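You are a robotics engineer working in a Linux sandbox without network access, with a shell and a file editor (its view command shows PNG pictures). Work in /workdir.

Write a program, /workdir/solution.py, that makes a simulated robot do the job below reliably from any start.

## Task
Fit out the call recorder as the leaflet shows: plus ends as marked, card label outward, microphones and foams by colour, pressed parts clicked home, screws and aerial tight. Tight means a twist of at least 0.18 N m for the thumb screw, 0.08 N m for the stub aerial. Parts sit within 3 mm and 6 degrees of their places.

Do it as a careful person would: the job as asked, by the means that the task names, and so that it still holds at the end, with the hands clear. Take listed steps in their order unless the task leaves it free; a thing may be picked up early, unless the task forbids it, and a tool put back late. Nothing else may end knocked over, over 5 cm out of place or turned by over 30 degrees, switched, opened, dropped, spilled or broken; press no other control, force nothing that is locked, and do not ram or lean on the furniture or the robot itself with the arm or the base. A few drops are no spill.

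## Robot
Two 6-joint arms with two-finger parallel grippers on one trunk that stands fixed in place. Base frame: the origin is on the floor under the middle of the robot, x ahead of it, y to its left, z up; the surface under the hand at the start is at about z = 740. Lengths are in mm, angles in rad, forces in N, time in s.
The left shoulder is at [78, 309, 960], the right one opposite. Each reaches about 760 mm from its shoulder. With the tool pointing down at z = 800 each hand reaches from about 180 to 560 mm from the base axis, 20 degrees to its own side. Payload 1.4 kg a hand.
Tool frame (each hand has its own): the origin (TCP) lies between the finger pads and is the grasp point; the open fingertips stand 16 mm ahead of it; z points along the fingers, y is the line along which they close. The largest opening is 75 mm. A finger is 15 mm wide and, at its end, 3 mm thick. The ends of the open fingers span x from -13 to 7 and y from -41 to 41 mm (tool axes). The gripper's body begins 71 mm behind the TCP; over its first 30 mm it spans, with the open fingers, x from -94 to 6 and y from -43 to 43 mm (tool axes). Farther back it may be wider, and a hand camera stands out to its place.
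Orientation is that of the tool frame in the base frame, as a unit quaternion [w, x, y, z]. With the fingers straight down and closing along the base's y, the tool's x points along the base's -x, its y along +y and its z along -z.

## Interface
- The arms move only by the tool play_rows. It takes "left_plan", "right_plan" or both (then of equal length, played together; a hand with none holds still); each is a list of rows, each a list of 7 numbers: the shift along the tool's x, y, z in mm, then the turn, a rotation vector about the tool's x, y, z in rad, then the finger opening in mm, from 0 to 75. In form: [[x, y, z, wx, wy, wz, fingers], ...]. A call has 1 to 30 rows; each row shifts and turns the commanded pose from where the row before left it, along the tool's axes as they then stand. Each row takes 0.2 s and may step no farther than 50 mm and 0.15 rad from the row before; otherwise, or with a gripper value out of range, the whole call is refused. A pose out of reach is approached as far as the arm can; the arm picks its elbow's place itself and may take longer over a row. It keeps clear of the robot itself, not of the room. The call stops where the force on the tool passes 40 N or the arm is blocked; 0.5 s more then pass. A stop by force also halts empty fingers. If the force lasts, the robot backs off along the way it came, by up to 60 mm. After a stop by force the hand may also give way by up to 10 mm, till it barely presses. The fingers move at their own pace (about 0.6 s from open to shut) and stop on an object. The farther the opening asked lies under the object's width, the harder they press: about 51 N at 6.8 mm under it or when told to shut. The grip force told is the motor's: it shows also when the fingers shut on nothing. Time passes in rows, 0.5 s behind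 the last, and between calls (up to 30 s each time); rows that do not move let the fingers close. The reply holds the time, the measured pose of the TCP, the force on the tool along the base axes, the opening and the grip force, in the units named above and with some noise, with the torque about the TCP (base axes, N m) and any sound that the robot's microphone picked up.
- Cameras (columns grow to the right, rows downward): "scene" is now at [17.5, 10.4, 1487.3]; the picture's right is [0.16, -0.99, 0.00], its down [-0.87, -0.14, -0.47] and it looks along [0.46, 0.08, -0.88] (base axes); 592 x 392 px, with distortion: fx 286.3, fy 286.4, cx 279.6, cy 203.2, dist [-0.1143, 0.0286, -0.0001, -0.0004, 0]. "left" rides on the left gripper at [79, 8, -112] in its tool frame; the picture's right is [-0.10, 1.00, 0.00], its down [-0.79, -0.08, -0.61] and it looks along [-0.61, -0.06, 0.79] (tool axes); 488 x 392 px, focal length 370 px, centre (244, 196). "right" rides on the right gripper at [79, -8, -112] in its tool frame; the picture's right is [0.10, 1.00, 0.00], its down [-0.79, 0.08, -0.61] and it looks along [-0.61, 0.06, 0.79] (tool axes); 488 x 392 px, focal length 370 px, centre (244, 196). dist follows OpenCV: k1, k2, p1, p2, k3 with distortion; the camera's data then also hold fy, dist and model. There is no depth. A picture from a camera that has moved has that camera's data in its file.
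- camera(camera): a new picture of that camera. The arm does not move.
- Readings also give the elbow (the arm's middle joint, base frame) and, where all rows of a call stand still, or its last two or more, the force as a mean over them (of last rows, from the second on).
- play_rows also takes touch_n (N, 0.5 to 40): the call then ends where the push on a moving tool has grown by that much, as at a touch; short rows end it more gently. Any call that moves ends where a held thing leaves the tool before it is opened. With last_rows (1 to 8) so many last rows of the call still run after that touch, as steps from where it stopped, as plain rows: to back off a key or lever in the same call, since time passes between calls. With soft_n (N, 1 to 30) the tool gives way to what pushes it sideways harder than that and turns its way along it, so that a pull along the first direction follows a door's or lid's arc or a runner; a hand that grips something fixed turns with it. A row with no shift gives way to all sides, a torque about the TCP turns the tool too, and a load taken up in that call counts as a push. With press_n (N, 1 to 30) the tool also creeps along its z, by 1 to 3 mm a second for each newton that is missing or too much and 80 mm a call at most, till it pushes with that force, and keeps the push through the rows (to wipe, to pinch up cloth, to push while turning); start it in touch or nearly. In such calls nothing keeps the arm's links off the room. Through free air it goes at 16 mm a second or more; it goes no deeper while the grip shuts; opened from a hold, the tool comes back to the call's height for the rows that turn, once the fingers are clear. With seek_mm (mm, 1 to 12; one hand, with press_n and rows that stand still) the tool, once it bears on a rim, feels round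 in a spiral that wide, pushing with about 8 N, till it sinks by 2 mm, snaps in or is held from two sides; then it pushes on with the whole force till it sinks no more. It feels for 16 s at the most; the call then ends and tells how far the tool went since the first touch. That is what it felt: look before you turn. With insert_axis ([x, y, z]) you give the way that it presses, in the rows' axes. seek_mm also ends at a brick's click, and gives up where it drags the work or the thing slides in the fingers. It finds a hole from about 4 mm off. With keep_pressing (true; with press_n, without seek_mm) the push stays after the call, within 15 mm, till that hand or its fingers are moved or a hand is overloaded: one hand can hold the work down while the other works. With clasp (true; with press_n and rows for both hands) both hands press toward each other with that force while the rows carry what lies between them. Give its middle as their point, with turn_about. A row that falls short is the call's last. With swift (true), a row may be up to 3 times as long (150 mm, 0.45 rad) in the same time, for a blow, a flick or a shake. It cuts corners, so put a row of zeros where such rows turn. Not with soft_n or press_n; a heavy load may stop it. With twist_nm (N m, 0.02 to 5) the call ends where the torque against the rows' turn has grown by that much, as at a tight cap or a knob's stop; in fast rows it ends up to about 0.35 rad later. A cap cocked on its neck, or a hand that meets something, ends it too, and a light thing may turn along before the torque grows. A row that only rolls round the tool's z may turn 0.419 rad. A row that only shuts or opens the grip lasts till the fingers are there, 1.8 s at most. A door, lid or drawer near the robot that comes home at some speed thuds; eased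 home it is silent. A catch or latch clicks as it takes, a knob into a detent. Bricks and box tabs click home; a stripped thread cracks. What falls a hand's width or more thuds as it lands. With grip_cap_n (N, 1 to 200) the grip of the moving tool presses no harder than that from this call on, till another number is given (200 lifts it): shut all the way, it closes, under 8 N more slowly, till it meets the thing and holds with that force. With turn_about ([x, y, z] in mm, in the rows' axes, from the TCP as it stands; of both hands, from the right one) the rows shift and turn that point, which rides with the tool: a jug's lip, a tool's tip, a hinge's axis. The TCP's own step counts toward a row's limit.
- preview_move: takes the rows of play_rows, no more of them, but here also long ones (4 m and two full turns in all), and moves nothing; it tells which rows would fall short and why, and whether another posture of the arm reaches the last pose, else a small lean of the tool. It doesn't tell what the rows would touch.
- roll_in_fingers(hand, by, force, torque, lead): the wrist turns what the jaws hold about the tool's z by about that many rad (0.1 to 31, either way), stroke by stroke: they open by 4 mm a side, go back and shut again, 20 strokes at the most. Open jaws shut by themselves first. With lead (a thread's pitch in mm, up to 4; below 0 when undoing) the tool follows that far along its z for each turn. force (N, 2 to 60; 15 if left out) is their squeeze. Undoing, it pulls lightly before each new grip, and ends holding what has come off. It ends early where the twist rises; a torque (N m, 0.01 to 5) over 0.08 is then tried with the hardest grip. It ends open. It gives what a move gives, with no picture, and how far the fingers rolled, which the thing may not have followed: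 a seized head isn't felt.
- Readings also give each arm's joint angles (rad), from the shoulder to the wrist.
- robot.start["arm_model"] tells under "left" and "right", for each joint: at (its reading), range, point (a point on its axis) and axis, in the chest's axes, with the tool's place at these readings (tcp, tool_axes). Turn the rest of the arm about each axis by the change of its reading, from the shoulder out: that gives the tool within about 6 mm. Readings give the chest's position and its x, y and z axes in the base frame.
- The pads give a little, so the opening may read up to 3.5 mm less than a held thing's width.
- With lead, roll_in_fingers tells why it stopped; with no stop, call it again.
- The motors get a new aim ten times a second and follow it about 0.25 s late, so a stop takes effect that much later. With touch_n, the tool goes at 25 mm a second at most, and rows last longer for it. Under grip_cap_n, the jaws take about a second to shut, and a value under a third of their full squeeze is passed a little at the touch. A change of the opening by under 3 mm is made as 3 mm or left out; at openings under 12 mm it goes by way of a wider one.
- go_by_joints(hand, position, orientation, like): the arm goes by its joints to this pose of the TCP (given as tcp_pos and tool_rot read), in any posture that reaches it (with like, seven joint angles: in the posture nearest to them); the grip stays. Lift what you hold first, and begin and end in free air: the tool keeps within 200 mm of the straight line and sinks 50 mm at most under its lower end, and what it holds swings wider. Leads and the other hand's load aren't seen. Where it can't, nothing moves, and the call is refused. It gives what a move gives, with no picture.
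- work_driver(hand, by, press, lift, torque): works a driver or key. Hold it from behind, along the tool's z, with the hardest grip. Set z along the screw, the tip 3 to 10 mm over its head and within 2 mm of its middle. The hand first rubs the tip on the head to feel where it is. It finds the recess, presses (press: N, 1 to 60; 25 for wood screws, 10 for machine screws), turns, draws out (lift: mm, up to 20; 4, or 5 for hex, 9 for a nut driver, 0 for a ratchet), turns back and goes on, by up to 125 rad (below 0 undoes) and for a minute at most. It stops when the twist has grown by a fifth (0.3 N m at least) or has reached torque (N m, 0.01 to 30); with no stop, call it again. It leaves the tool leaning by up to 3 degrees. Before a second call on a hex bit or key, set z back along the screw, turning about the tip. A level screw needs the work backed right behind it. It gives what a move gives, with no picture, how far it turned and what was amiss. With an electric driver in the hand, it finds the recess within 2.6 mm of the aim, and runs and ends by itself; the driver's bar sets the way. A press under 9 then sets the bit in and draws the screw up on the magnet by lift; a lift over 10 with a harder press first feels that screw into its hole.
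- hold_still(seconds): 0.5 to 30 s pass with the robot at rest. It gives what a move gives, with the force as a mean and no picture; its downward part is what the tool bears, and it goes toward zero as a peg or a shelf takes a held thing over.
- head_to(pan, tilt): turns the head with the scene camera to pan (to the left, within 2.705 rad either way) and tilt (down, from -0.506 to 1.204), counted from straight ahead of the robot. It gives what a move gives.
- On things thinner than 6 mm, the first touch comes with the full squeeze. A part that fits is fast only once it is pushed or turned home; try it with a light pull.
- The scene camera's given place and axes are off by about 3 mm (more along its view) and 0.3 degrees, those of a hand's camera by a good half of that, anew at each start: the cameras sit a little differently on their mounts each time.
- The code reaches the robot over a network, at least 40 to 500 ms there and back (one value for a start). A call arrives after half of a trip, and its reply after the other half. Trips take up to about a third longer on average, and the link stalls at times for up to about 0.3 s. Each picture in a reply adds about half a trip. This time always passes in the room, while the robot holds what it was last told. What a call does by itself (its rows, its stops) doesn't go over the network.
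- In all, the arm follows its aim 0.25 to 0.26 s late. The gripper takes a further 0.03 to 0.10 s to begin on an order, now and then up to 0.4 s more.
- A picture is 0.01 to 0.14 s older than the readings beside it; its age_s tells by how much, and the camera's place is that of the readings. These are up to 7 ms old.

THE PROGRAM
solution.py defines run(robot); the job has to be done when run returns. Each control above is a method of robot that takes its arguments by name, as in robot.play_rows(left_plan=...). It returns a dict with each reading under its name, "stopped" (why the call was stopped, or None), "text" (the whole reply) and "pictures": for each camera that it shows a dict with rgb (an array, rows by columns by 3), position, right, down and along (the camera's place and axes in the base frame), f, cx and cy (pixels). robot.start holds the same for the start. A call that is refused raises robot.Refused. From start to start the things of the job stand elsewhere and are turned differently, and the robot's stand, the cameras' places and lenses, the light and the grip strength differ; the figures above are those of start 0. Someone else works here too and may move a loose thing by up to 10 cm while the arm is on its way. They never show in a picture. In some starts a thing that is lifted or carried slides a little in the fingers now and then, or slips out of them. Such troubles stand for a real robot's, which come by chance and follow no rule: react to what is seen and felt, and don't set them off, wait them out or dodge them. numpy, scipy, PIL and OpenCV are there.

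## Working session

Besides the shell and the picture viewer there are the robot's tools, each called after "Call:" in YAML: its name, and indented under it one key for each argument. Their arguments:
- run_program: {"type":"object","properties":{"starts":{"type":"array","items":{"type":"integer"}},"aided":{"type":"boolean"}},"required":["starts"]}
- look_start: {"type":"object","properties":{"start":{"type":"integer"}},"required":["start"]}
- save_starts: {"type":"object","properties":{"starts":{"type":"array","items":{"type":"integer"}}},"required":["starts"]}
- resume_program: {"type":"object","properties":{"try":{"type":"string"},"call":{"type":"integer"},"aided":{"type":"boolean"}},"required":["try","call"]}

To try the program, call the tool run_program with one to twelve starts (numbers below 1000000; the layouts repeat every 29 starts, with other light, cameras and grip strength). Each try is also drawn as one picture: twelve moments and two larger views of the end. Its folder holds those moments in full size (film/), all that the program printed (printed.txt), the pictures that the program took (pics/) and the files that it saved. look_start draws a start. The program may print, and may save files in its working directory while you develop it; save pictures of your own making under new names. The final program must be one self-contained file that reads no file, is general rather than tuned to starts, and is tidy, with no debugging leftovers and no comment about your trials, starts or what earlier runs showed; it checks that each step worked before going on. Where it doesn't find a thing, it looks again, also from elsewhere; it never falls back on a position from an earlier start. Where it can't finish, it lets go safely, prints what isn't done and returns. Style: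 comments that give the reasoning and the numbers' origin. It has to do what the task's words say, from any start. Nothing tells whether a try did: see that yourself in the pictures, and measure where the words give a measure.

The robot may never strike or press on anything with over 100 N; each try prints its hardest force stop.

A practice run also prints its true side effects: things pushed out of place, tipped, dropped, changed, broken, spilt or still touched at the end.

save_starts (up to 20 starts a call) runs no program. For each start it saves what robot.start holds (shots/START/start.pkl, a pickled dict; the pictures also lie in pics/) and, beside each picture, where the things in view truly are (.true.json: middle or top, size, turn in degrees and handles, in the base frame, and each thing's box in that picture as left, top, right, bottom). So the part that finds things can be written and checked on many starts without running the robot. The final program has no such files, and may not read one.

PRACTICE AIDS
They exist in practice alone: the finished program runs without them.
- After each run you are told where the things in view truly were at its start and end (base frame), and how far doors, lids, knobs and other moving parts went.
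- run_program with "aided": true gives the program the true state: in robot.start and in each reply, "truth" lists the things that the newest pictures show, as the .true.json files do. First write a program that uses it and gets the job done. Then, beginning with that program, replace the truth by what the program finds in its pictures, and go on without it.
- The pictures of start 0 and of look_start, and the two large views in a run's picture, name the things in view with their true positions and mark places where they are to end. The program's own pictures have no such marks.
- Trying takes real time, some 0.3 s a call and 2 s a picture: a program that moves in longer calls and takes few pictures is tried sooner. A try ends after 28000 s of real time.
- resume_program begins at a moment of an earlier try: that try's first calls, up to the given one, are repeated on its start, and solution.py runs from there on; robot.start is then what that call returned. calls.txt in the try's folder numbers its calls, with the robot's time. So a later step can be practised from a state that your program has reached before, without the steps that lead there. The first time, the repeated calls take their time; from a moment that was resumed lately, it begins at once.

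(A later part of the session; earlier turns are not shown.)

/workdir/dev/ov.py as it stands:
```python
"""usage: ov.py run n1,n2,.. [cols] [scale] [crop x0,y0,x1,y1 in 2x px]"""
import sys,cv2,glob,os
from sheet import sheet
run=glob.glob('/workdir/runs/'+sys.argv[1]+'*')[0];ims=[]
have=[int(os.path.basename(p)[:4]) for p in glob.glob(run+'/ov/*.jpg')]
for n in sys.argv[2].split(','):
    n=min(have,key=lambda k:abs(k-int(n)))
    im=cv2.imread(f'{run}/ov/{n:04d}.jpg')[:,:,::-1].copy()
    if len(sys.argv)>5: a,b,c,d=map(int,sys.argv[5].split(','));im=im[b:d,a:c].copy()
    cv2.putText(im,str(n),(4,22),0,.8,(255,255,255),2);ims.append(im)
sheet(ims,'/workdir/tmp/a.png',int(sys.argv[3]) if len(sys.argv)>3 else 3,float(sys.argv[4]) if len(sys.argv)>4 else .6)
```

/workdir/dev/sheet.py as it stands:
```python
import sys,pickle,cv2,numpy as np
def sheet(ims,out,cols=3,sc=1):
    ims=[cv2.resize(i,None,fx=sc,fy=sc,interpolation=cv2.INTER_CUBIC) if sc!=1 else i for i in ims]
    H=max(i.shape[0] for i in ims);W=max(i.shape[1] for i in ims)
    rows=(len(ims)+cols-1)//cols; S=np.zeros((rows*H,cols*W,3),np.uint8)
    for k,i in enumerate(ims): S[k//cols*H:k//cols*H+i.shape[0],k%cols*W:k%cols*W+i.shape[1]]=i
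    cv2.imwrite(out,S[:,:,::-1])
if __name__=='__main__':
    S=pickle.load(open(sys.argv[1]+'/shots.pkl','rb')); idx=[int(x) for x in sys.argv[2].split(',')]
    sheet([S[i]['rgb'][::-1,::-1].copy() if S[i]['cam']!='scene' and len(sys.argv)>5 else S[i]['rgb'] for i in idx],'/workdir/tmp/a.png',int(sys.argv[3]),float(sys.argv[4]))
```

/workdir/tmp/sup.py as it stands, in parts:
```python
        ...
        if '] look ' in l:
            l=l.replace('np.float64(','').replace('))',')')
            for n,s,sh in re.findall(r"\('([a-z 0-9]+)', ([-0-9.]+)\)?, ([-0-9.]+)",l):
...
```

```bash
cd /workdir; f(){ grep -v "trim \|     move\|still?" runs/$1/log.txt | sed 's/np.float64//g' | awk -F'[][ ]' -v a=$2 -v b=$3 '$2>=a && $2<=b' | cut -c1-200; }; f 021_start30 241 273; echo; f 021_start45 247 316 | grep -v "look "; echo; f 021_start45 531 562| grep -v "look "; echo; f 021_start34 270 315| grep -v "look "; f 021_start34 557 646| grep -v "look "; echo; f 021_start38 249 547| grep -v "look "
```

```text
[241 411] look left [('case', 0.77, (0.53)), ('cell 4', 0.68, (0.96))] ov/0241.jpg
[241 411] check cell 4 True 2 True [0.51 2.15 0.02] [354.0, 13.0, 762.0] yaw 89.0 tilt 19 [310.0, 6.0, 764.0] yaw 90.0 tilt 0
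[241 411] advance card
[241 411] ===== card card left 2.3 [ 0.01 -0.   -1.  ] [484.0, 351.0, 765.0] yaw -88.0 tilt 0
[245 421] look left [('card', 0.82, (0.84))] ov/0245.jpg
[248 424] look left [('card', 0.73, (0.84))] ov/0248.jpg
[250 427] at grip 14 [ 0.12 -0.04 -1.05 -0.    0.    0.  ]
[251 428] shut 1.1 59.4
[252 430] lifted [ 0.91  1.55  4.03 -0.01  0.01  0.  ]
[252 430] advance card
[255 438] look left [('case', 0.74, (0.58)), ('card', 0.64, (0.48))] ov/0255.jpg
[259 443] look left [('case', 0.72, (0.5)), ('card', 0.61, (0.43))] ov/0259.jpg
[259 443] in hand [-1.97  0.39 -0.49  0.01  0.01 -0.  ] case:[ 4.9 -2.8  0.3] card:[ 4.8 -3.5  0.7]
[263 448] hop [ 0.06 -0.18] -> [-1.25  2.21  8.27] [-2.2, 0.2, 5.3] [1.08 1.44]
[264 450] glided [ 0.12 -0.21  2.51] [0.4, -2.4, 8.7]
[265 452] bear 5.33 [-0.71 -0.15 -0.46] [-1.0, -0.6, 8.5] None None
[266 453]    >> heard: snap
[266 453] bear 10.67 [-1.11 -0.09 -4.77] [-0.9, -0.2, 11.4] None None
[273 462] look left [('case', 0.72, (0.73)), ('card', 0.66, (0.84))] ov/0273.jpg
[273 462] check card True 4 True [ 1.03 -0.61  0.01] [356.0, 72.0, 762.0] yaw 90.0 tilt 1 [310.0, 6.0, 764.0] yaw 90.0 tilt 0
[273 462] advance drier
[273 462] ===== drier drier left 2.3 [-0.    0.01 -1.  ] [492.0, 211.0, 764.0] yaw 74.0 tilt 0

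[247 540] check cell 4 True 4 True [1.27 1.86 0.01] [266.0, 107.0, 762.0] yaw -90.0 tilt 1 [310.0, 114.0, 764.0] yaw -90.0 tilt 0
[247 540] advance card
[247 540] ===== card card left 2.4 [-0.01  0.   -1.  ] [485.0, 371.0, 765.0] yaw -92.0 tilt 0
[256 557] at grip 14 [-0.56 -1.15 -0.18  0.    0.   -0.  ]
[257 558] shut 1.1 53.4
[258 561] lifted [-0.05 -3.33  3.4   0.01  0.01 -0.  ]
[258 561] advance card
[265 574] in hand [ 0.07 -0.08 -0.36 -0.   -0.01 -0.  ] case:[-1.9  1.   0.3] card:[-2.3  1.1 -0.7]
[272 585] hop [-0.08 -0.22] -> [-2.12  2.43  9.43] [-1.1, 0.6, 5.9] [1.06 1.28]
[273 587] glided [-2.22  1.82  9.12] [-0.3, -2.3, 14.3]
[274 589] bear 6.0 [-0.16  0.23  0.1 ] [-0.6, -0.2, 9.4] None None
[275 591] !! Trying again: the card stuck 10 mm over its place
[278 596] advance card
[285 606] in hand [ 0.13 -0.2  -0.4  -0.   -0.01 -0.01] case:[-1.9  1.   0.3] card:[-2.   1.1 -0. ]
[290 614] hop [-0.19  0.16] -> [-1.04  2.86  8.48] [-0.5, -1.5, 5.8] [1.05 1.24]
[291 616] glided [-0.66  2.51  7.94] [0.3, -2.0, 14.1]
[292 618] bear 6.0 [-0.18  0.25  0.1 ] [0.2, -0.1, 10.5] None None
[293 620] !! Trying again: the card stuck 9 mm over its place
[296 625] advance card
[303 635] in hand [ 0.14 -0.33 -0.49 -0.01 -0.01 -0.01] case:[-1.9  1.1  0.3] card:[-2.9  0.8 -0.1]
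[307 641] hop [ 0.03 -0.01] -> [-1.8   2.75  9.79] [-1.2, 1.2, 6.6] [1.04 1.22]
[312 649] hop [-0.03  1.02] -> [-1.14  4.52  8.48] [-1.0, 0.5, 4.1] [1.04 1.22]
[313 651] glided [-0.84  4.09  8.14] [0.7, -2.0, 13.7]
[314 653] bear 6.0 [-0.05  0.07  0.02] [-0.1, -0.5, 9.2] None None
[315 655] !! Trying again: the card stuck 9 mm over its place

[533 1003] advance card
[542 1015] in hand [-11.38  -0.47  -9.44  -0.01   0.09  -0.06] case:[-1.9  1.2  0.4] card:[ -2.9   9.6 -10.1]
[547 1023] hop [-0.14  0.25] -> [-4.06  5.74  4.85] [0.6, 1.0, 0.8] [1.05 2.29]
[548 1025] glided [-2.29  3.83  1.86] [0.4, -0.1, 0.4]
[549 1027] bear 5.33 [-0.35  0.41 -0.97] [-1.1, 1.0, 6.4] None None
[550 1029] bear 10.67 [-0.73  0.43 -1.31] [0.5, 0.2, 13.7] None None
[551 1031] bear 16.0 [-0.88  0.65 -1.73] [0.5, 0.7, 18.4] None None
[552 1033] bear 21.33 [-1.01  0.82 -2.31] [0.0, -0.8, 23.2] None None
[553 1035] bear 26.67 [-2.41  2.79 -3.78] [0.6, -0.5, 28.1] None None
[554 1037] bear 32.0 [-3.56  4.27 -6.98] [0.7, 0.8, 31.9] None None
[561 1048] check card False 1 True [1.27 2.68 0.02] [265.0, 49.0, 768.0] yaw -90.0 tilt 6 [310.0, 114.0, 764.0] yaw -90.0 tilt 0
[561 1048] advance card

[270 440] check cell 1 True 4 True [0.55 1.21 0.02] [310.0, -83.0, 763.0] yaw -90.0 tilt 10 [354.0, -75.0, 764.0] yaw -90.0 tilt 0
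[270 440] advance card
[270 440] ===== card card left 2.7 [-0.01 -0.26 -0.97] [542.0, 392.0, 765.0] yaw -92.0 tilt 0
[280 456] at grip 14 [-0.55 -0.42  1.05  0.01  0.    0.03]
[281 457] shut 1.2 50.4
[282 460] lifted [ 0.5  -0.8   3.49  0.    0.   -0.  ]
[282 460] advance card
[289 470] in hand [-0.1  -0.04  1.11 -0.   -0.   -0.  ] case:[-9.5  1.9  1.5] card:[-9.4  1.7  1.5]
[294 476] hop [0.29 0.21] -> [-1.23  2.17  8.86] [0.7, -0.3, 3.7] [1.05 1.49]
[295 478] glided [-0.92  1.88  8.45] [0.4, -1.7, 10.4]
[296 479] bear 6.0 [-0.42  0.65 -0.56] [-1.2, 1.9, 8.5] None None
[297 481] !! Trying again: the card stuck 10 mm over its place
[300 485] advance card
[307 492] in hand [ 0.04 -0.19  1.05 -0.   -0.   -0.02] case:[-9.2  2.5  1.6] card:[-9.1  2.2  1.7]
[311 497] hop [0.01 0.11] -> [-0.75  1.59  9.35] [-1.3, 2.3, 3.2] [1.03 1.45]
[312 499] glided [-0.37  1.41  8.88] [0.1, -1.7, 8.6]
[313 500] bear 6.0 [-0.35  0.65 -0.54] [-0.8, -0.6, 9.8] None None
[314 502] !! Trying again: the card stuck 10 mm over its place
[559 796] advance card
[566 802] in hand [ 0.14 -0.62  0.95  0.    0.   -0.06] case:[-8.8  3.   2.3] card:[-9.6  2.6  1.1]
[576 815] hop [-0.99  1.63] -> [-2.26  3.47  9.84] [-1.4, 3.5, 2.6] [1.02 1.41]
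[584 824] hop [-0.06 -0.3 ] -> [-0.85  1.21  8.81] [-1.5, 3.3, 2.6] [1.02 1.41]
[585 826] glided [-0.54  0.48  9.89] [1.6, -2.3, 3.4]
[586 828] bear 6.0 [-0.75  0.9  -1.87] [0.8, 0.2, 7.8] None None
[587 829] !! Trying again: the card stuck 10 mm over its place
[589 832]    >> stopped in row 6 (left hand): the held thing left the tool; the commanded pose is now the measured one
[589 832] !! Trying again: stopped in row 6 (left hand): the held thing left the tool; the commanded pose is now the measured one
[590 833] lost card
[592 836] advance card
[595 841] inspect left [ 297.24 -135.63  790.  ] doubt: ['leaflet'] ov/0595.jpg
[608 867] at grip 14 [ 0.77  0.5   0.9   0.    0.   -0.  ]
[609 868] shut 1.2 49.7
[610 870] bear 5.33 [-0.32 -0.15 -0.68] [0.6, 0.4, 7.9] None None
[611 872] bear 10.67 [-0.54  0.06 -1.36] [1.4, 1.6, 14.5] None None
[612 873] bear 16.0 [-0.84 -0.17 -1.67] [1.2, 0.8, 19.8] None None
[613 875] bear 21.33 [-1.92 -0.69 -2.53] [0.5, 0.7, 25.2] None None
[614 876] bear 26.67 [-3.31 -1.83 -4.1 ] [1.4, 2.0, 30.6] None None
[615 878] bear 32.0 [-4.46 -2.61 -6.53] [0.5, 0.6, 34.5] None None
[622 886] check card False 1 True [ 2.13 -0.41  0.04] [308.0, -144.0, 764.0] yaw -91.0 tilt 53 [354.0, -76.0, 764.0] yaw -90.0 tilt 0
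[622 886] advance card
[632 898] at grip 14 [ 0.94 -0.26  0.59  0.01  0.01  0.  ]
[633 899] shut 1.2 49.9
[634 901] bear 5.33 [-0.46  0.19 -0.57] [0.2, 0.1, 10.4] None None
[635 902] bear 10.67 [-0.82  0.05 -1.1 ] [0.0, 2.0, 15.0] None None
[636 904] bear 16.0 [-0.98  0.16 -1.55] [1.0, 1.7, 20.7] None None
[637 906] bear 21.33 [-3.09 -1.53 -3.02] [0.7, 1.4, 25.9] None None
[638 907] bear 26.67 [-4.26 -2.23 -5.14] [0.7, 2.0, 30.9] None None
[639 909] bear 32.0 [-4.7  -2.6  -6.32] [0.9, 2.0, 36.3] None None
[646 917] check card True 2 True [ 2.18 -0.87  0.03] [308.0, -144.0, 764.0] yaw -91.0 tilt 53 [354.0, -76.0, 764.0] yaw -90.0 tilt 0
[646 917] advance drier
[646 917] ===== drier drier left 2.5 [ 0.05 -0.24 -0.97] [475.0, 329.0, 755.0] yaw -108.0 tilt 0

[249 439] check cell 1 True 4 True [0.33 1.89 0.02] [365.0, 32.0, 762.0] yaw 90.0 tilt 150 [321.0, 25.0, 764.0] yaw 90.0 tilt 0
[249 439] advance card
[249 439] ===== card card left 2.6 [-0.1  0.  -1. ] [444.0, 400.0, 765.0] yaw -112.0 tilt 0
[261 458] at grip 14 [-0.98 -0.58  0.12  0.   -0.01  0.  ]
[262 459] shut 1.1 55.8
[263 461] lifted [ 0.93  4.38  1.3  -0.01  0.   -0.01]
[263 461] advance card
[271 474] in hand [ 4.85  0.21 -0.84  0.01 -0.07  0.01] case:[-6.6  2.3  1.3] card:[-7.8  5.1 -0.2]
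[275 480] hop [-0.08  0.19] -> [ 0.89 -0.65 15.91] [-2.0, 1.7, 7.2] [1.07 1.75]
[286 492] hop [-0.5  -0.99] -> [-0.68 -1.38 14.68] [-1.7, 1.1, 7.5] [1.07 1.75]
[297 505] hop [-0.63  2.35] -> [-0.9   1.47 11.9 ] [-1.5, 0.7, 5.0] [1.07 1.75]
[305 514] hop [0.65 1.34] -> [ 1.76  0.41 15.51] [-1.7, 1.0, 8.2] [1.07 1.75]
[311 522] hop [ 0.72 -0.2 ] -> [ 1.61 -1.25 15.47] [-2.9, 0.2, 8.4] [1.07 1.75]
[317 528] hop [-1.46  0.9 ] -> [-1.52  0.81 14.37] [-1.9, 1.3, 7.2] [1.07 1.75]
[326 539] hop [ 0.75 -2.02] -> [ 1.75 -2.99 15.66] [-3.1, 0.9, 8.0] [1.07 1.75]
[332 546] hop [-0.51 -2.61] -> [-1.02 -2.61 13.89] [-2.2, 2.5, 7.9] [1.07 1.75]
[337 552] hop [ 0.97 -1.1 ] -> [ 1.6  -1.91 15.31] [-3.1, 0.9, 7.8] [1.07 1.75]
[343 559] hop [-1.9  -0.24] -> [-1.68 -0.44 13.98] [-2.9, 2.2, 5.9] [1.07 1.75]
[352 569] hop [1.7  0.14] -> [ 2.22 -0.44 15.23] [-2.2, 0.8, 8.1] [1.07 1.75]
[357 575] hop [0.93 2.09] -> [ 1.49  1.63 15.32] [-3.0, 0.2, 6.7] [1.07 1.75]
[358 576] !! Trying again: the card did not find its way in
[361 580] advance card
[368 587] in hand [ 4.9   0.07 -1.22  0.01 -0.07  0.01] case:[-6.6  2.3  1.3] card:[-7.   2.7  7.4]
[375 595] hop [-0.32 -0.1 ] -> [-0.13 -0.57 14.58] [-3.3, 1.0, 8.1] [1.06 1.69]
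[386 608] hop [-0.27 -0.37] -> [ 0.09 -0.75 14.58] [-1.8, 1.2, 7.4] [1.06 1.69]
[394 617] hop [0.09 1.01] -> [ 0.29  0.79 14.58] [-1.3, 2.1, 8.3] [1.06 1.69]
[403 628] hop [-0.15 -1.29] -> [ 0.15 -1.71 14.1 ] [-1.4, 1.4, 6.6] [1.06 1.69]
[409 635] hop [ 0.91 -0.  ] -> [ 1.43 -0.28 15.39] [-2.0, 0.9, 7.8] [1.06 1.69]
[415 642] hop [-1.32  0.64] -> [-0.92  0.26 13.76] [-2.2, 1.2, 7.1] [1.06 1.69]
[421 649] hop [0.43 1.92] -> [ 0.63  1.17 15.22] [-1.7, 1.5, 8.8] [1.06 1.69]
[432 662] hop [ 2.02 -2.2 ] -> [ 1.88 -2.68 15.51] [-1.5, 0.5, 7.9] [1.06 1.69]
[437 667] hop [ 1.24 -0.98] -> [ 1.99 -1.63 15.36] [-2.3, 0.8, 7.1] [1.06 1.69]
[448 680] hop [-1.2  -4.56] -> [-1.21 -5.06 13.58] [-3.3, 2.1, 8.2] [1.06 1.69]
[453 686] hop [ 0.43 -2.26] -> [ 1.08 -2.83 15.32] [-2.5, 0.5, 8.0] [1.06 1.69]
[457 690] hop [-1.08  2.21] -> [-1.42  2.51  8.77] [-1.9, 0.8, 5.5] [1.06 1.69]
[458 692] glided [-0.68  1.33  6.36] [0.3, -0.6, 11.2]
[459 694] bear 6.0 [-0.16  0.13  0.12] [0.3, -1.5, 11.0] None None
[460 695] !! Trying again: the card stuck 8 mm over its place
[463 699] advance card
[470 706] in hand [ 4.92  0.05 -1.31  0.01 -0.07  0.  ] case:[-6.6  2.3  1.2] card:[-6.7  3.2  6.9]
[474 711] hop [-0.12 -0.03] -> [ 0.81 -0.82 15.54] [-1.8, -0.2, 8.2] [1.05 1.68]
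[479 716] hop [0.01 1.2 ] -> [-0.2   0.9  13.84] [-2.2, 2.0, 8.7] [1.05 1.68]
[490 729] hop [-0.05 -1.14] -> [-0.1  -1.44 13.76] [-2.0, 1.7, 8.8] [1.05 1.68]
[497 737] hop [1.08 0.14] -> [ 1.61 -0.77 15.4 ] [-2.5, 1.1, 8.8] [1.05 1.68]
[504 745] hop [-0.92  0.57] -> [-1.04  0.52 13.43] [-0.7, 1.6, 8.3] [1.05 1.68]
[509 751] hop [-0.51 -2.17] -> [-1.33 -1.44 13.82] [-1.4, 0.8, 7.6] [1.05 1.68]
[515 758] hop [ 1.51 -1.03] -> [ 1.9  -1.63 15.11] [-2.5, 0.7, 8.7] [1.05 1.68]
[526 771] hop [1.01 2.45] -> [ 1.67  1.86 14.97] [-1.8, 0.9, 8.1] [1.05 1.68]
[531 777] hop [-1.35 -0.93] -> [-0.98 -1.31 13.23] [-2.3, 1.3, 8.0] [1.05 1.68]
[536 782] hop [-0.51  2.55] -> [-1.06  2.82  8.97] [-1.4, 1.0, 5.2] [1.05 1.68]
[537 784] glided [-0.54  2.    4.73] [0.8, -0.4, 7.0]
[538 786]    >> heard: snap
[538 786] bear 6.0 [-0.27 -0.15 -1.69] [0.2, -1.3, 8.2] None None
[540 789] bear 5.33 [-0.54  0.47 -1.36] [1.2, -2.1, 10.3] None None
[547 797] check card True 4 True [4.69 3.98 0.03] [367.0, 92.0, 762.0] yaw 90.0 tilt 3 [321.0, 25.0, 764.0] yaw 90.0 tilt 0
[547 797] advance drier
[547 797] ===== drier drier left 2.3 [ 0.    0.01 -1.  ] [408.0, 330.0, 764.0] yaw 166.0 tilt 0
```

```bash
cd /workdir; python dev/ov.py 021_start34 289,566,595,622,646,690 3 1.0 250,100,750,560; cp tmp/a.png tmp/b.png; python dev/ov.py 021_start45 261,265,285,542,561,586 3 1.0 250,100,750,560
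```

```text
(no output)
```

View /workdir/tmp/b.png

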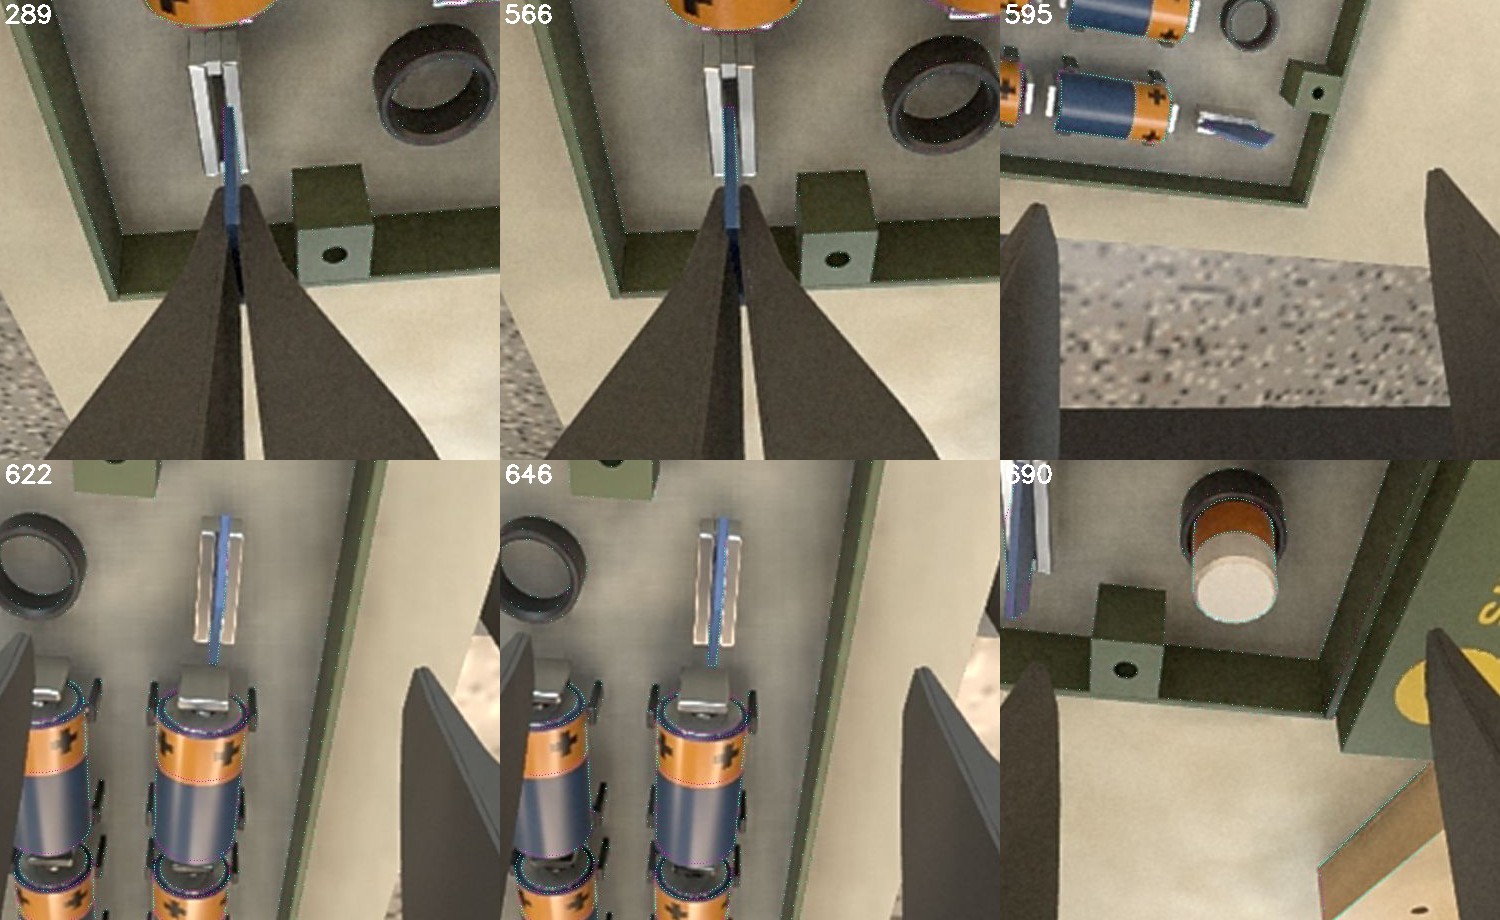

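View /workdir/tmp/a.png

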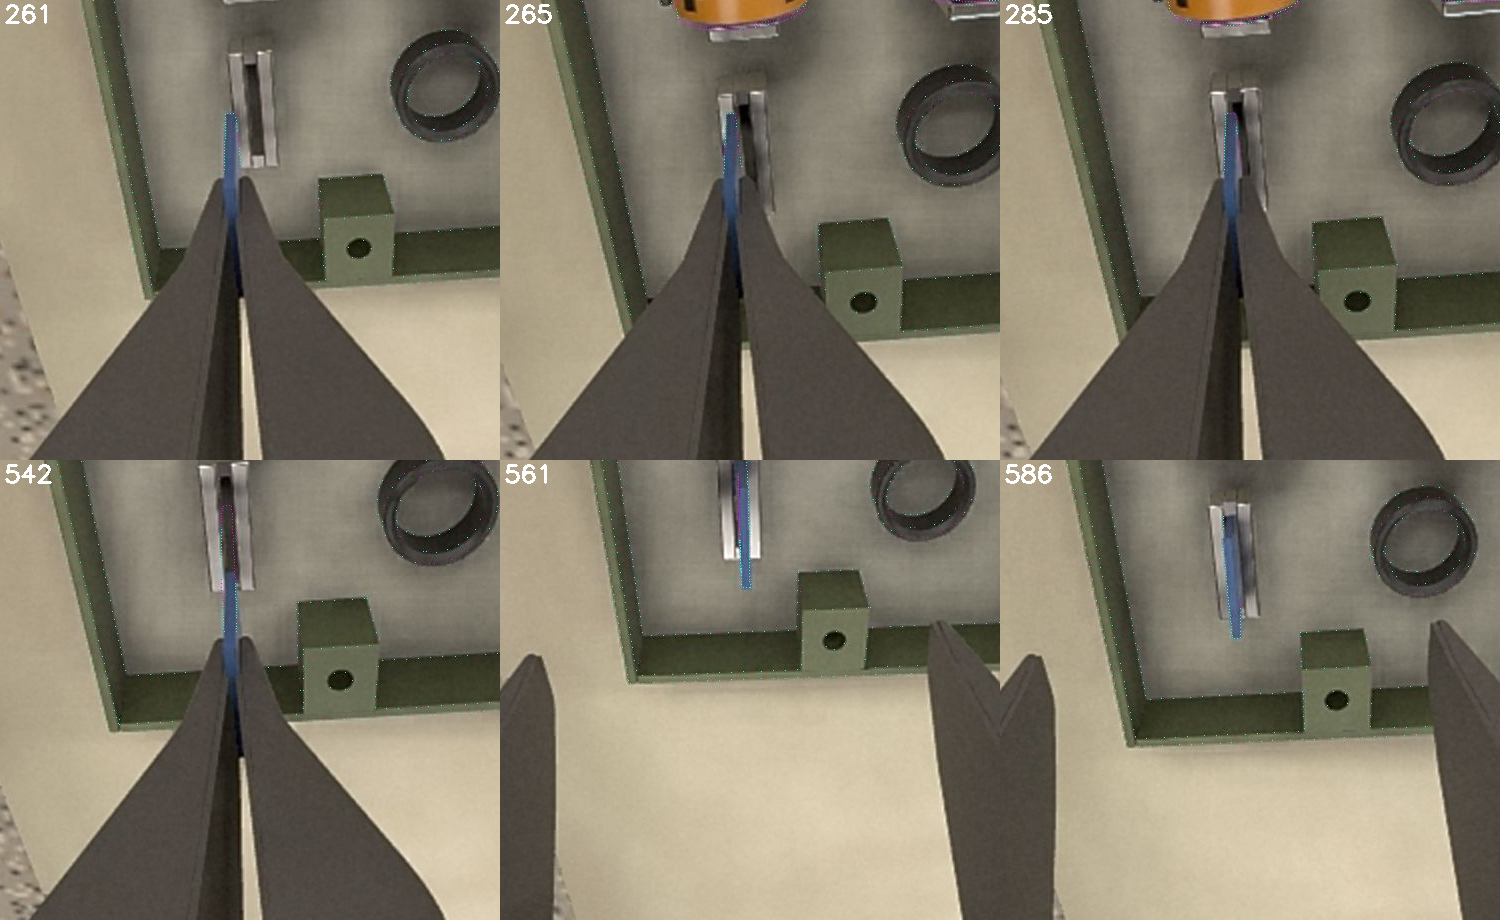

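```bash
cd /workdir; f(){ grep -v "trim \|     move\|still?" runs/$1/log.txt | sed 's/np.float64//g' | awk -F'[][ ]' -v a=$2 -v b=$3 '$2>=a && $2<=b' | cut -c1-200; }; f 021_start38 818 890 ; echo; f 021_start38 1045 1205 | grep -v hop; echo; f 021_start34 888 992; python dev/ov.py 021_start38 826,836,840,858,1066,1146 3 1.0 250,100,750,560; cp tmp/a.png tmp/b.png;  python dev/ov.py 021_start34 896,912,924,932,942,958 3 1.0 250,100,750,560
```

```text
[818 1189] look left [('case', 0.78, (0.53)), ('lid', 0.76, (0.62))] ov/0818.jpg
[818 1189] check lid True 1 True [0.39 0.4  0.  ] [342.0, 25.0, 782.0] yaw 90.0 tilt 0 [321.0, 25.0, 764.0] yaw 90.0 tilt 0
[818 1189] advance thumb screw
[818 1189] ===== thumb screw screw 2 right 4.7 [-0.1  -0.4  -0.91] [371.0, -271.0, 753.0] yaw -120.0 tilt 90
[822 1204] look right [('screw 2', 0.77, (0.99))] ov/0822.jpg
[827 1208] look right [('screw 2', 0.73, (0.99))] ov/0827.jpg
[832 1215] at grip 14 [-1.07 -0.81 -0.23 -0.   -0.   -0.  ]
[833 1216] shut 25.8 55.7
[834 1218] lifted [-1.17 -0.22  2.46 -0.01 -0.    0.  ]
[834 1218] advance thumb screw
[837 1224] look right [('case', 0.69, (0.67)), ('lid', 0.78, (0.77)), ('screw 2', 0.43, (1.0))] ov/0837.jpg
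[841 1227] look right [('case', 0.55, (0.82)), ('lid', 0.69, (0.87)), ('screw 2', 0.37, (0.99))] ov/0841.jpg
[841 1227] in hand [ 0.57 -0.42  0.55  0.   -0.03 -0.  ] case:[-5.7  2.6  1. ] lid:[-6.1  2.5  1.6] screw 2:[-1.8  7.5  2.2]
[847 1235] hop [0.16 0.12] -> [-1.66 11.34 20.65] [-1.2, -1.3, 6.8] [1.21 1.95]
[851 1239] hop [-0.45 -1.93] -> [-6.75 -4.4  11.44] [-0.1, -0.5, 0.7] [1.21 1.95]
[852 1241] glided [-9.03 -3.35  5.85] [-1.1, -6.5, 13.2]
[858 1248] look right [('lid', 0.83, (0.81)), ('screw 2', 0.36, (0.84))] ov/0858.jpg
[858 1248] check screw 2 False 0 True [6.   0.92 0.02] [336.0, -85.0, 798.0] yaw 177.0 tilt 90 [321.0, 25.0, 764.0] yaw 90.0 tilt 0
[858 1248] advance thumb screw
[863 1262] look left [('screw 2', 0.46, (0.96))] ov/0863.jpg
[867 1266] look left [('screw 2', 0.42, (0.96))] ov/0867.jpg
[871 1273] at grip 14 [ 0.2   1.01  0.17 -0.01  0.01 -0.03]
[871 1273] strokes of 3.93 left 45.5 [336.0, -85.0, 798.0] yaw 177.0 tilt 90
[875 1278] shut 27.4 21.9
[877 1286]  stroke 0 0.02 [-17.37  23.09   5.21  -0.09  -0.06   0.01] [-0.1, -7.1, 0.2] 27.4 None
[884 1302] shut 0.0 42.8
[884 1302] !! Trying again: the fingers shut to 0.0 mm on the screw 2
[887 1306] advance thumb screw
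[890 1310] lost screw 2
[890 1310] inspect left [331.93 -68.2  783.15] doubt: ['leaflet'] ov/0890.jpg
[890 1310] ===== thumb screw screw 2 right 5.4 [ 0.42 -0.01 -0.91] [368.0, -144.0, 753.0] yaw -91.0 tilt 90

[1045 1643] look right [('lid', 0.82, (0.26)), ('screw 2', 0.71, (0.97))] ov/1045.jpg
[1045 1643] check screw 2 True 2 True [0.95 2.27 0.01] [342.0, -77.0, 785.0] yaw -107.0 tilt 0 [321.0, 25.0, 764.0] yaw 90.0 tilt 0
[1045 1643] advance thumb screw
[1045 1643] ===== thumb screw screw 1 right 8.0 [-0.42 -0.04 -0.91] [281.0, -156.0, 753.0] yaw -146.0 tilt 90
[1048 1650] look right [('screw 1', 0.84, (1.0))] ov/1048.jpg
[1051 1653] look right [('screw 1', 0.82, (1.0))] ov/1051.jpg
[1064 1669] at grip 28 [ 0.93 -1.87 -1.52  0.03 -0.01  0.  ]
[1065 1670] shut 27.7 56.2
[1066 1673] lifted [-2.67 10.21  2.99 -0.02 -0.01 -0.02]
[1066 1673] advance thumb screw
[1069 1680] look right [('case', 0.41, (0.03)), ('lid', 0.0, (0.0)), ('screw 1', 0.34, (0.99))] ov/1069.jpg
[1073 1684] look right [('case', 0.0, (0.1)), ('lid', 0.45, (0.03)), ('screw 1', 0.0, (0.99))] ov/1073.jpg
[1073 1684] in hand [ 2.25 -1.09  2.53 -0.06 -0.01  0.03] case:[-5.8  1.8  1. ] lid:[-6.   1.9  1.8] screw 1:[-16.1   0.1   3.4]
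[1140 1763] glided [ 8.22 13.72  7.03] [4.4, 3.1, -0.6]
[1146 1770] look right [('lid', 0.0, (0.0)), ('screw 1', 0.37, (0.86))] ov/1146.jpg
[1146 1770] check screw 1 False 0 True [ 3.5  -1.82  0.08] [354.0, 139.0, 797.0] yaw -56.0 tilt 90 [321.0, 26.0, 764.0] yaw 90.0 tilt 0
[1146 1770] advance thumb screw
[1150 1783] look left [('screw 1', 0.34, (0.97))] ov/1150.jpg
[1153 1786] look left [('screw 1', 0.34, (0.94))] ov/1153.jpg
[1161 1796] at grip 14 [ 0.14  1.08  0.79 -0.    0.    0.  ]
[1161 1796] strokes of 3.93 left 45.5 [354.0, 139.0, 797.0] yaw -56.0 tilt 90
[1164 1800] shut 28.1 22.0
[1166 1808]  stroke 0 -0.05 [ 5.97 -1.48 -1.48 -0.01  0.02 -0.04] [1.9, -1.3, 3.3] 28.1 None
[1172 1821] shut 28.1 20.8
[1174 1830]  stroke 1 0.0 [ 1.33 -1.23 -0.68 -0.01  0.   -0.03] [1.1, -1.7, 2.0] 28.1 None
[1181 1844] shut 28.1 20.8
[1183 1852]  stroke 2 -0.01 [ 1.87 -1.14  0.   -0.01  0.01 -0.03] [0.4, -2.3, 1.2] 28.1 None
[1189 1865] shut 28.1 21.5
[1191 1873]  stroke 3 -0.03 [ 0.87 -0.53  0.17 -0.01  0.01 -0.03] [0.2, -2.3, 2.4] 28.1 None
[1197 1886] shut 28.1 21.8
[1199 1894]  stroke 4 -0.03 [ 1.63 -0.39 -0.57 -0.01  0.01 -0.04] [1.9, -1.6, 2.1] 27.7 None
[1205 1907] shut 28.5 22.2
[1205 1907] !! Trying again: the fingers shut to 28.5 mm on the screw 1

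[888 1371] look left [('lid', 0.53, (0.56)), ('screw 2', 0.57, (0.98))] ov/0888.jpg
[888 1371] check screw 2 True 2 True [0.31 0.15 0.  ] [332.0, 26.0, 785.0] yaw 110.0 tilt 0 [354.0, -76.0, 764.0] yaw -90.0 tilt 0
[888 1371] advance thumb screw
[888 1371] relay screw 1 right 11.4 [343.81 103.81 752.76] [ 0.71  0.71 -0.  ]
[892 1385] look right [('screw 1', 0.58, (1.0))] ov/0892.jpg
[895 1388] look right [('screw 1', 0.62, (0.99))] ov/0895.jpg
[910 1407] at grip 21 [ 1.22 -0.81 -1.29  0.    0.    0.  ]
[911 1408] shut 24.5 50.1
[912 1411] lifted [-4.31 -1.65  0.15 -0.   -0.03 -0.  ]
[915 1418] look right [('screw 1', 0.82, (0.98))] ov/0915.jpg
[917 1422] down [-0.27 -1.12 -2.34  0.   -0.01 -0.  ] [-0.3, -3.8, 1.6]
[924 1430] look right [('screw 1', 0.81, (1.0))] ov/0924.jpg
[924 1430] advance thumb screw
[924 1430] ===== thumb screw screw 1 left 3.9 [-0.4  -0.4  -0.82] [392.0, 139.0, 753.0] yaw -45.0 tilt 90
[931 1446] look left [('screw 1', 0.83, (1.0))] ov/0931.jpg
[934 1449] look left [('screw 1', 0.75, (1.0))] ov/0934.jpg
[936 1453] at grip 14 [-0.35  1.    1.39  0.    0.    0.  ]
[937 1454] shut 24.1 49.4
[938 1456] lifted [-1.72 -0.45  2.91  0.    0.    0.  ]
[938 1456] advance thumb screw
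[944 1467] look left [('case', 0.0, (0.06)), ('lid', 0.68, (0.0)), ('screw 1', 0.59, (0.94))] ov/0944.jpg
[948 1471] look left [('case', 0.0, (0.14)), ('lid', 0.73, (0.04)), ('screw 1', 0.6, (0.94))] ov/0948.jpg
[948 1471] in hand [-0.5  -0.01 -0.09  0.    0.   -0.  ] case:[-8.   1.8  1.3] lid:[-8.   1.3  1.8] screw 1:[ -8.4   0.6 -30.2]
[951 1475] hop [ 0.25 -0.38] -> [-1.51  3.79 10.26] [0.0, 0.1, 0.2] [1.69 1.59]
[952 1476] glided [-1.17  4.93 -3.1 ] [-0.2, 0.5, 0.3]
[958 1484] look left [('lid', 0.75, (0.02)), ('screw 1', 0.6, (0.87))] ov/0958.jpg
[958 1484] check screw 1 False 0 True [ 7.27 -7.48  0.01] [332.0, -172.0, 809.0] yaw 156.0 tilt 180 [354.0, -76.0, 764.0] yaw -90.0 tilt 0
[958 1484] advance thumb screw
[958 1484] ===== thumb screw screw 1 right 3.2 [-0.01  0.01 -1.  ] [332.0, -172.0, 809.0] yaw 156.0 tilt 180
[963 1500] look right [('screw 1', 0.63, (0.97))] ov/0963.jpg
[966 1503] look right [('screw 1', 0.59, (0.95))] ov/0966.jpg
[970 1509] at grip 14 [-0.71  0.09 -0.93 -0.   -0.01 -0.  ]
[971 1511] shut 24.0 50.5
[972 1513] lifted [ 3.42  0.07  1.18  0.    0.01 -0.  ]
[972 1513] advance thumb screw
[977 1518] look right [('case', 0.59, (0.63)), ('lid', 0.52, (0.69)), ('screw 1', 0.68, (0.96))] ov/0977.jpg
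[981 1522] look right [('case', 0.58, (0.61)), ('lid', 0.54, (0.63)), ('screw 1', 0.62, (0.97))] ov/0981.jpg
[981 1522] in hand [-0.72  0.02 -0.52  0.    0.01  0.  ] case:[-8.   1.6  1.2] lid:[-7.9  1.2  1.8] screw 1:[ -7.    1.1 -29.7]
[985 1528] hop [-0.48 -0.15] -> [-7.21 -3.78 11.78] [0.6, 0.2, 1.0] [1.42 1.46]
[986 1530] glided [-4.26 -4.34  1.38] [1.2, 0.1, 0.2]
[992 1536] look right [('lid', 0.49, (0.65)), ('screw 1', 0.74, (0.97))] ov/0992.jpg
[992 1536] check screw 1 False 0 True [ 9.23 -2.11  0.02] [329.0, -183.0, 809.0] yaw -176.0 tilt 180 [354.0, -76.0, 764.0] yaw -90.0 tilt 0
[992 1536] advance thumb screw
[992 1536] ===== thumb screw screw 1 right 2.5 [ 0.01  0.01 -1.  ] [329.0, -183.0, 809.0] yaw -176.0 tilt 180
```

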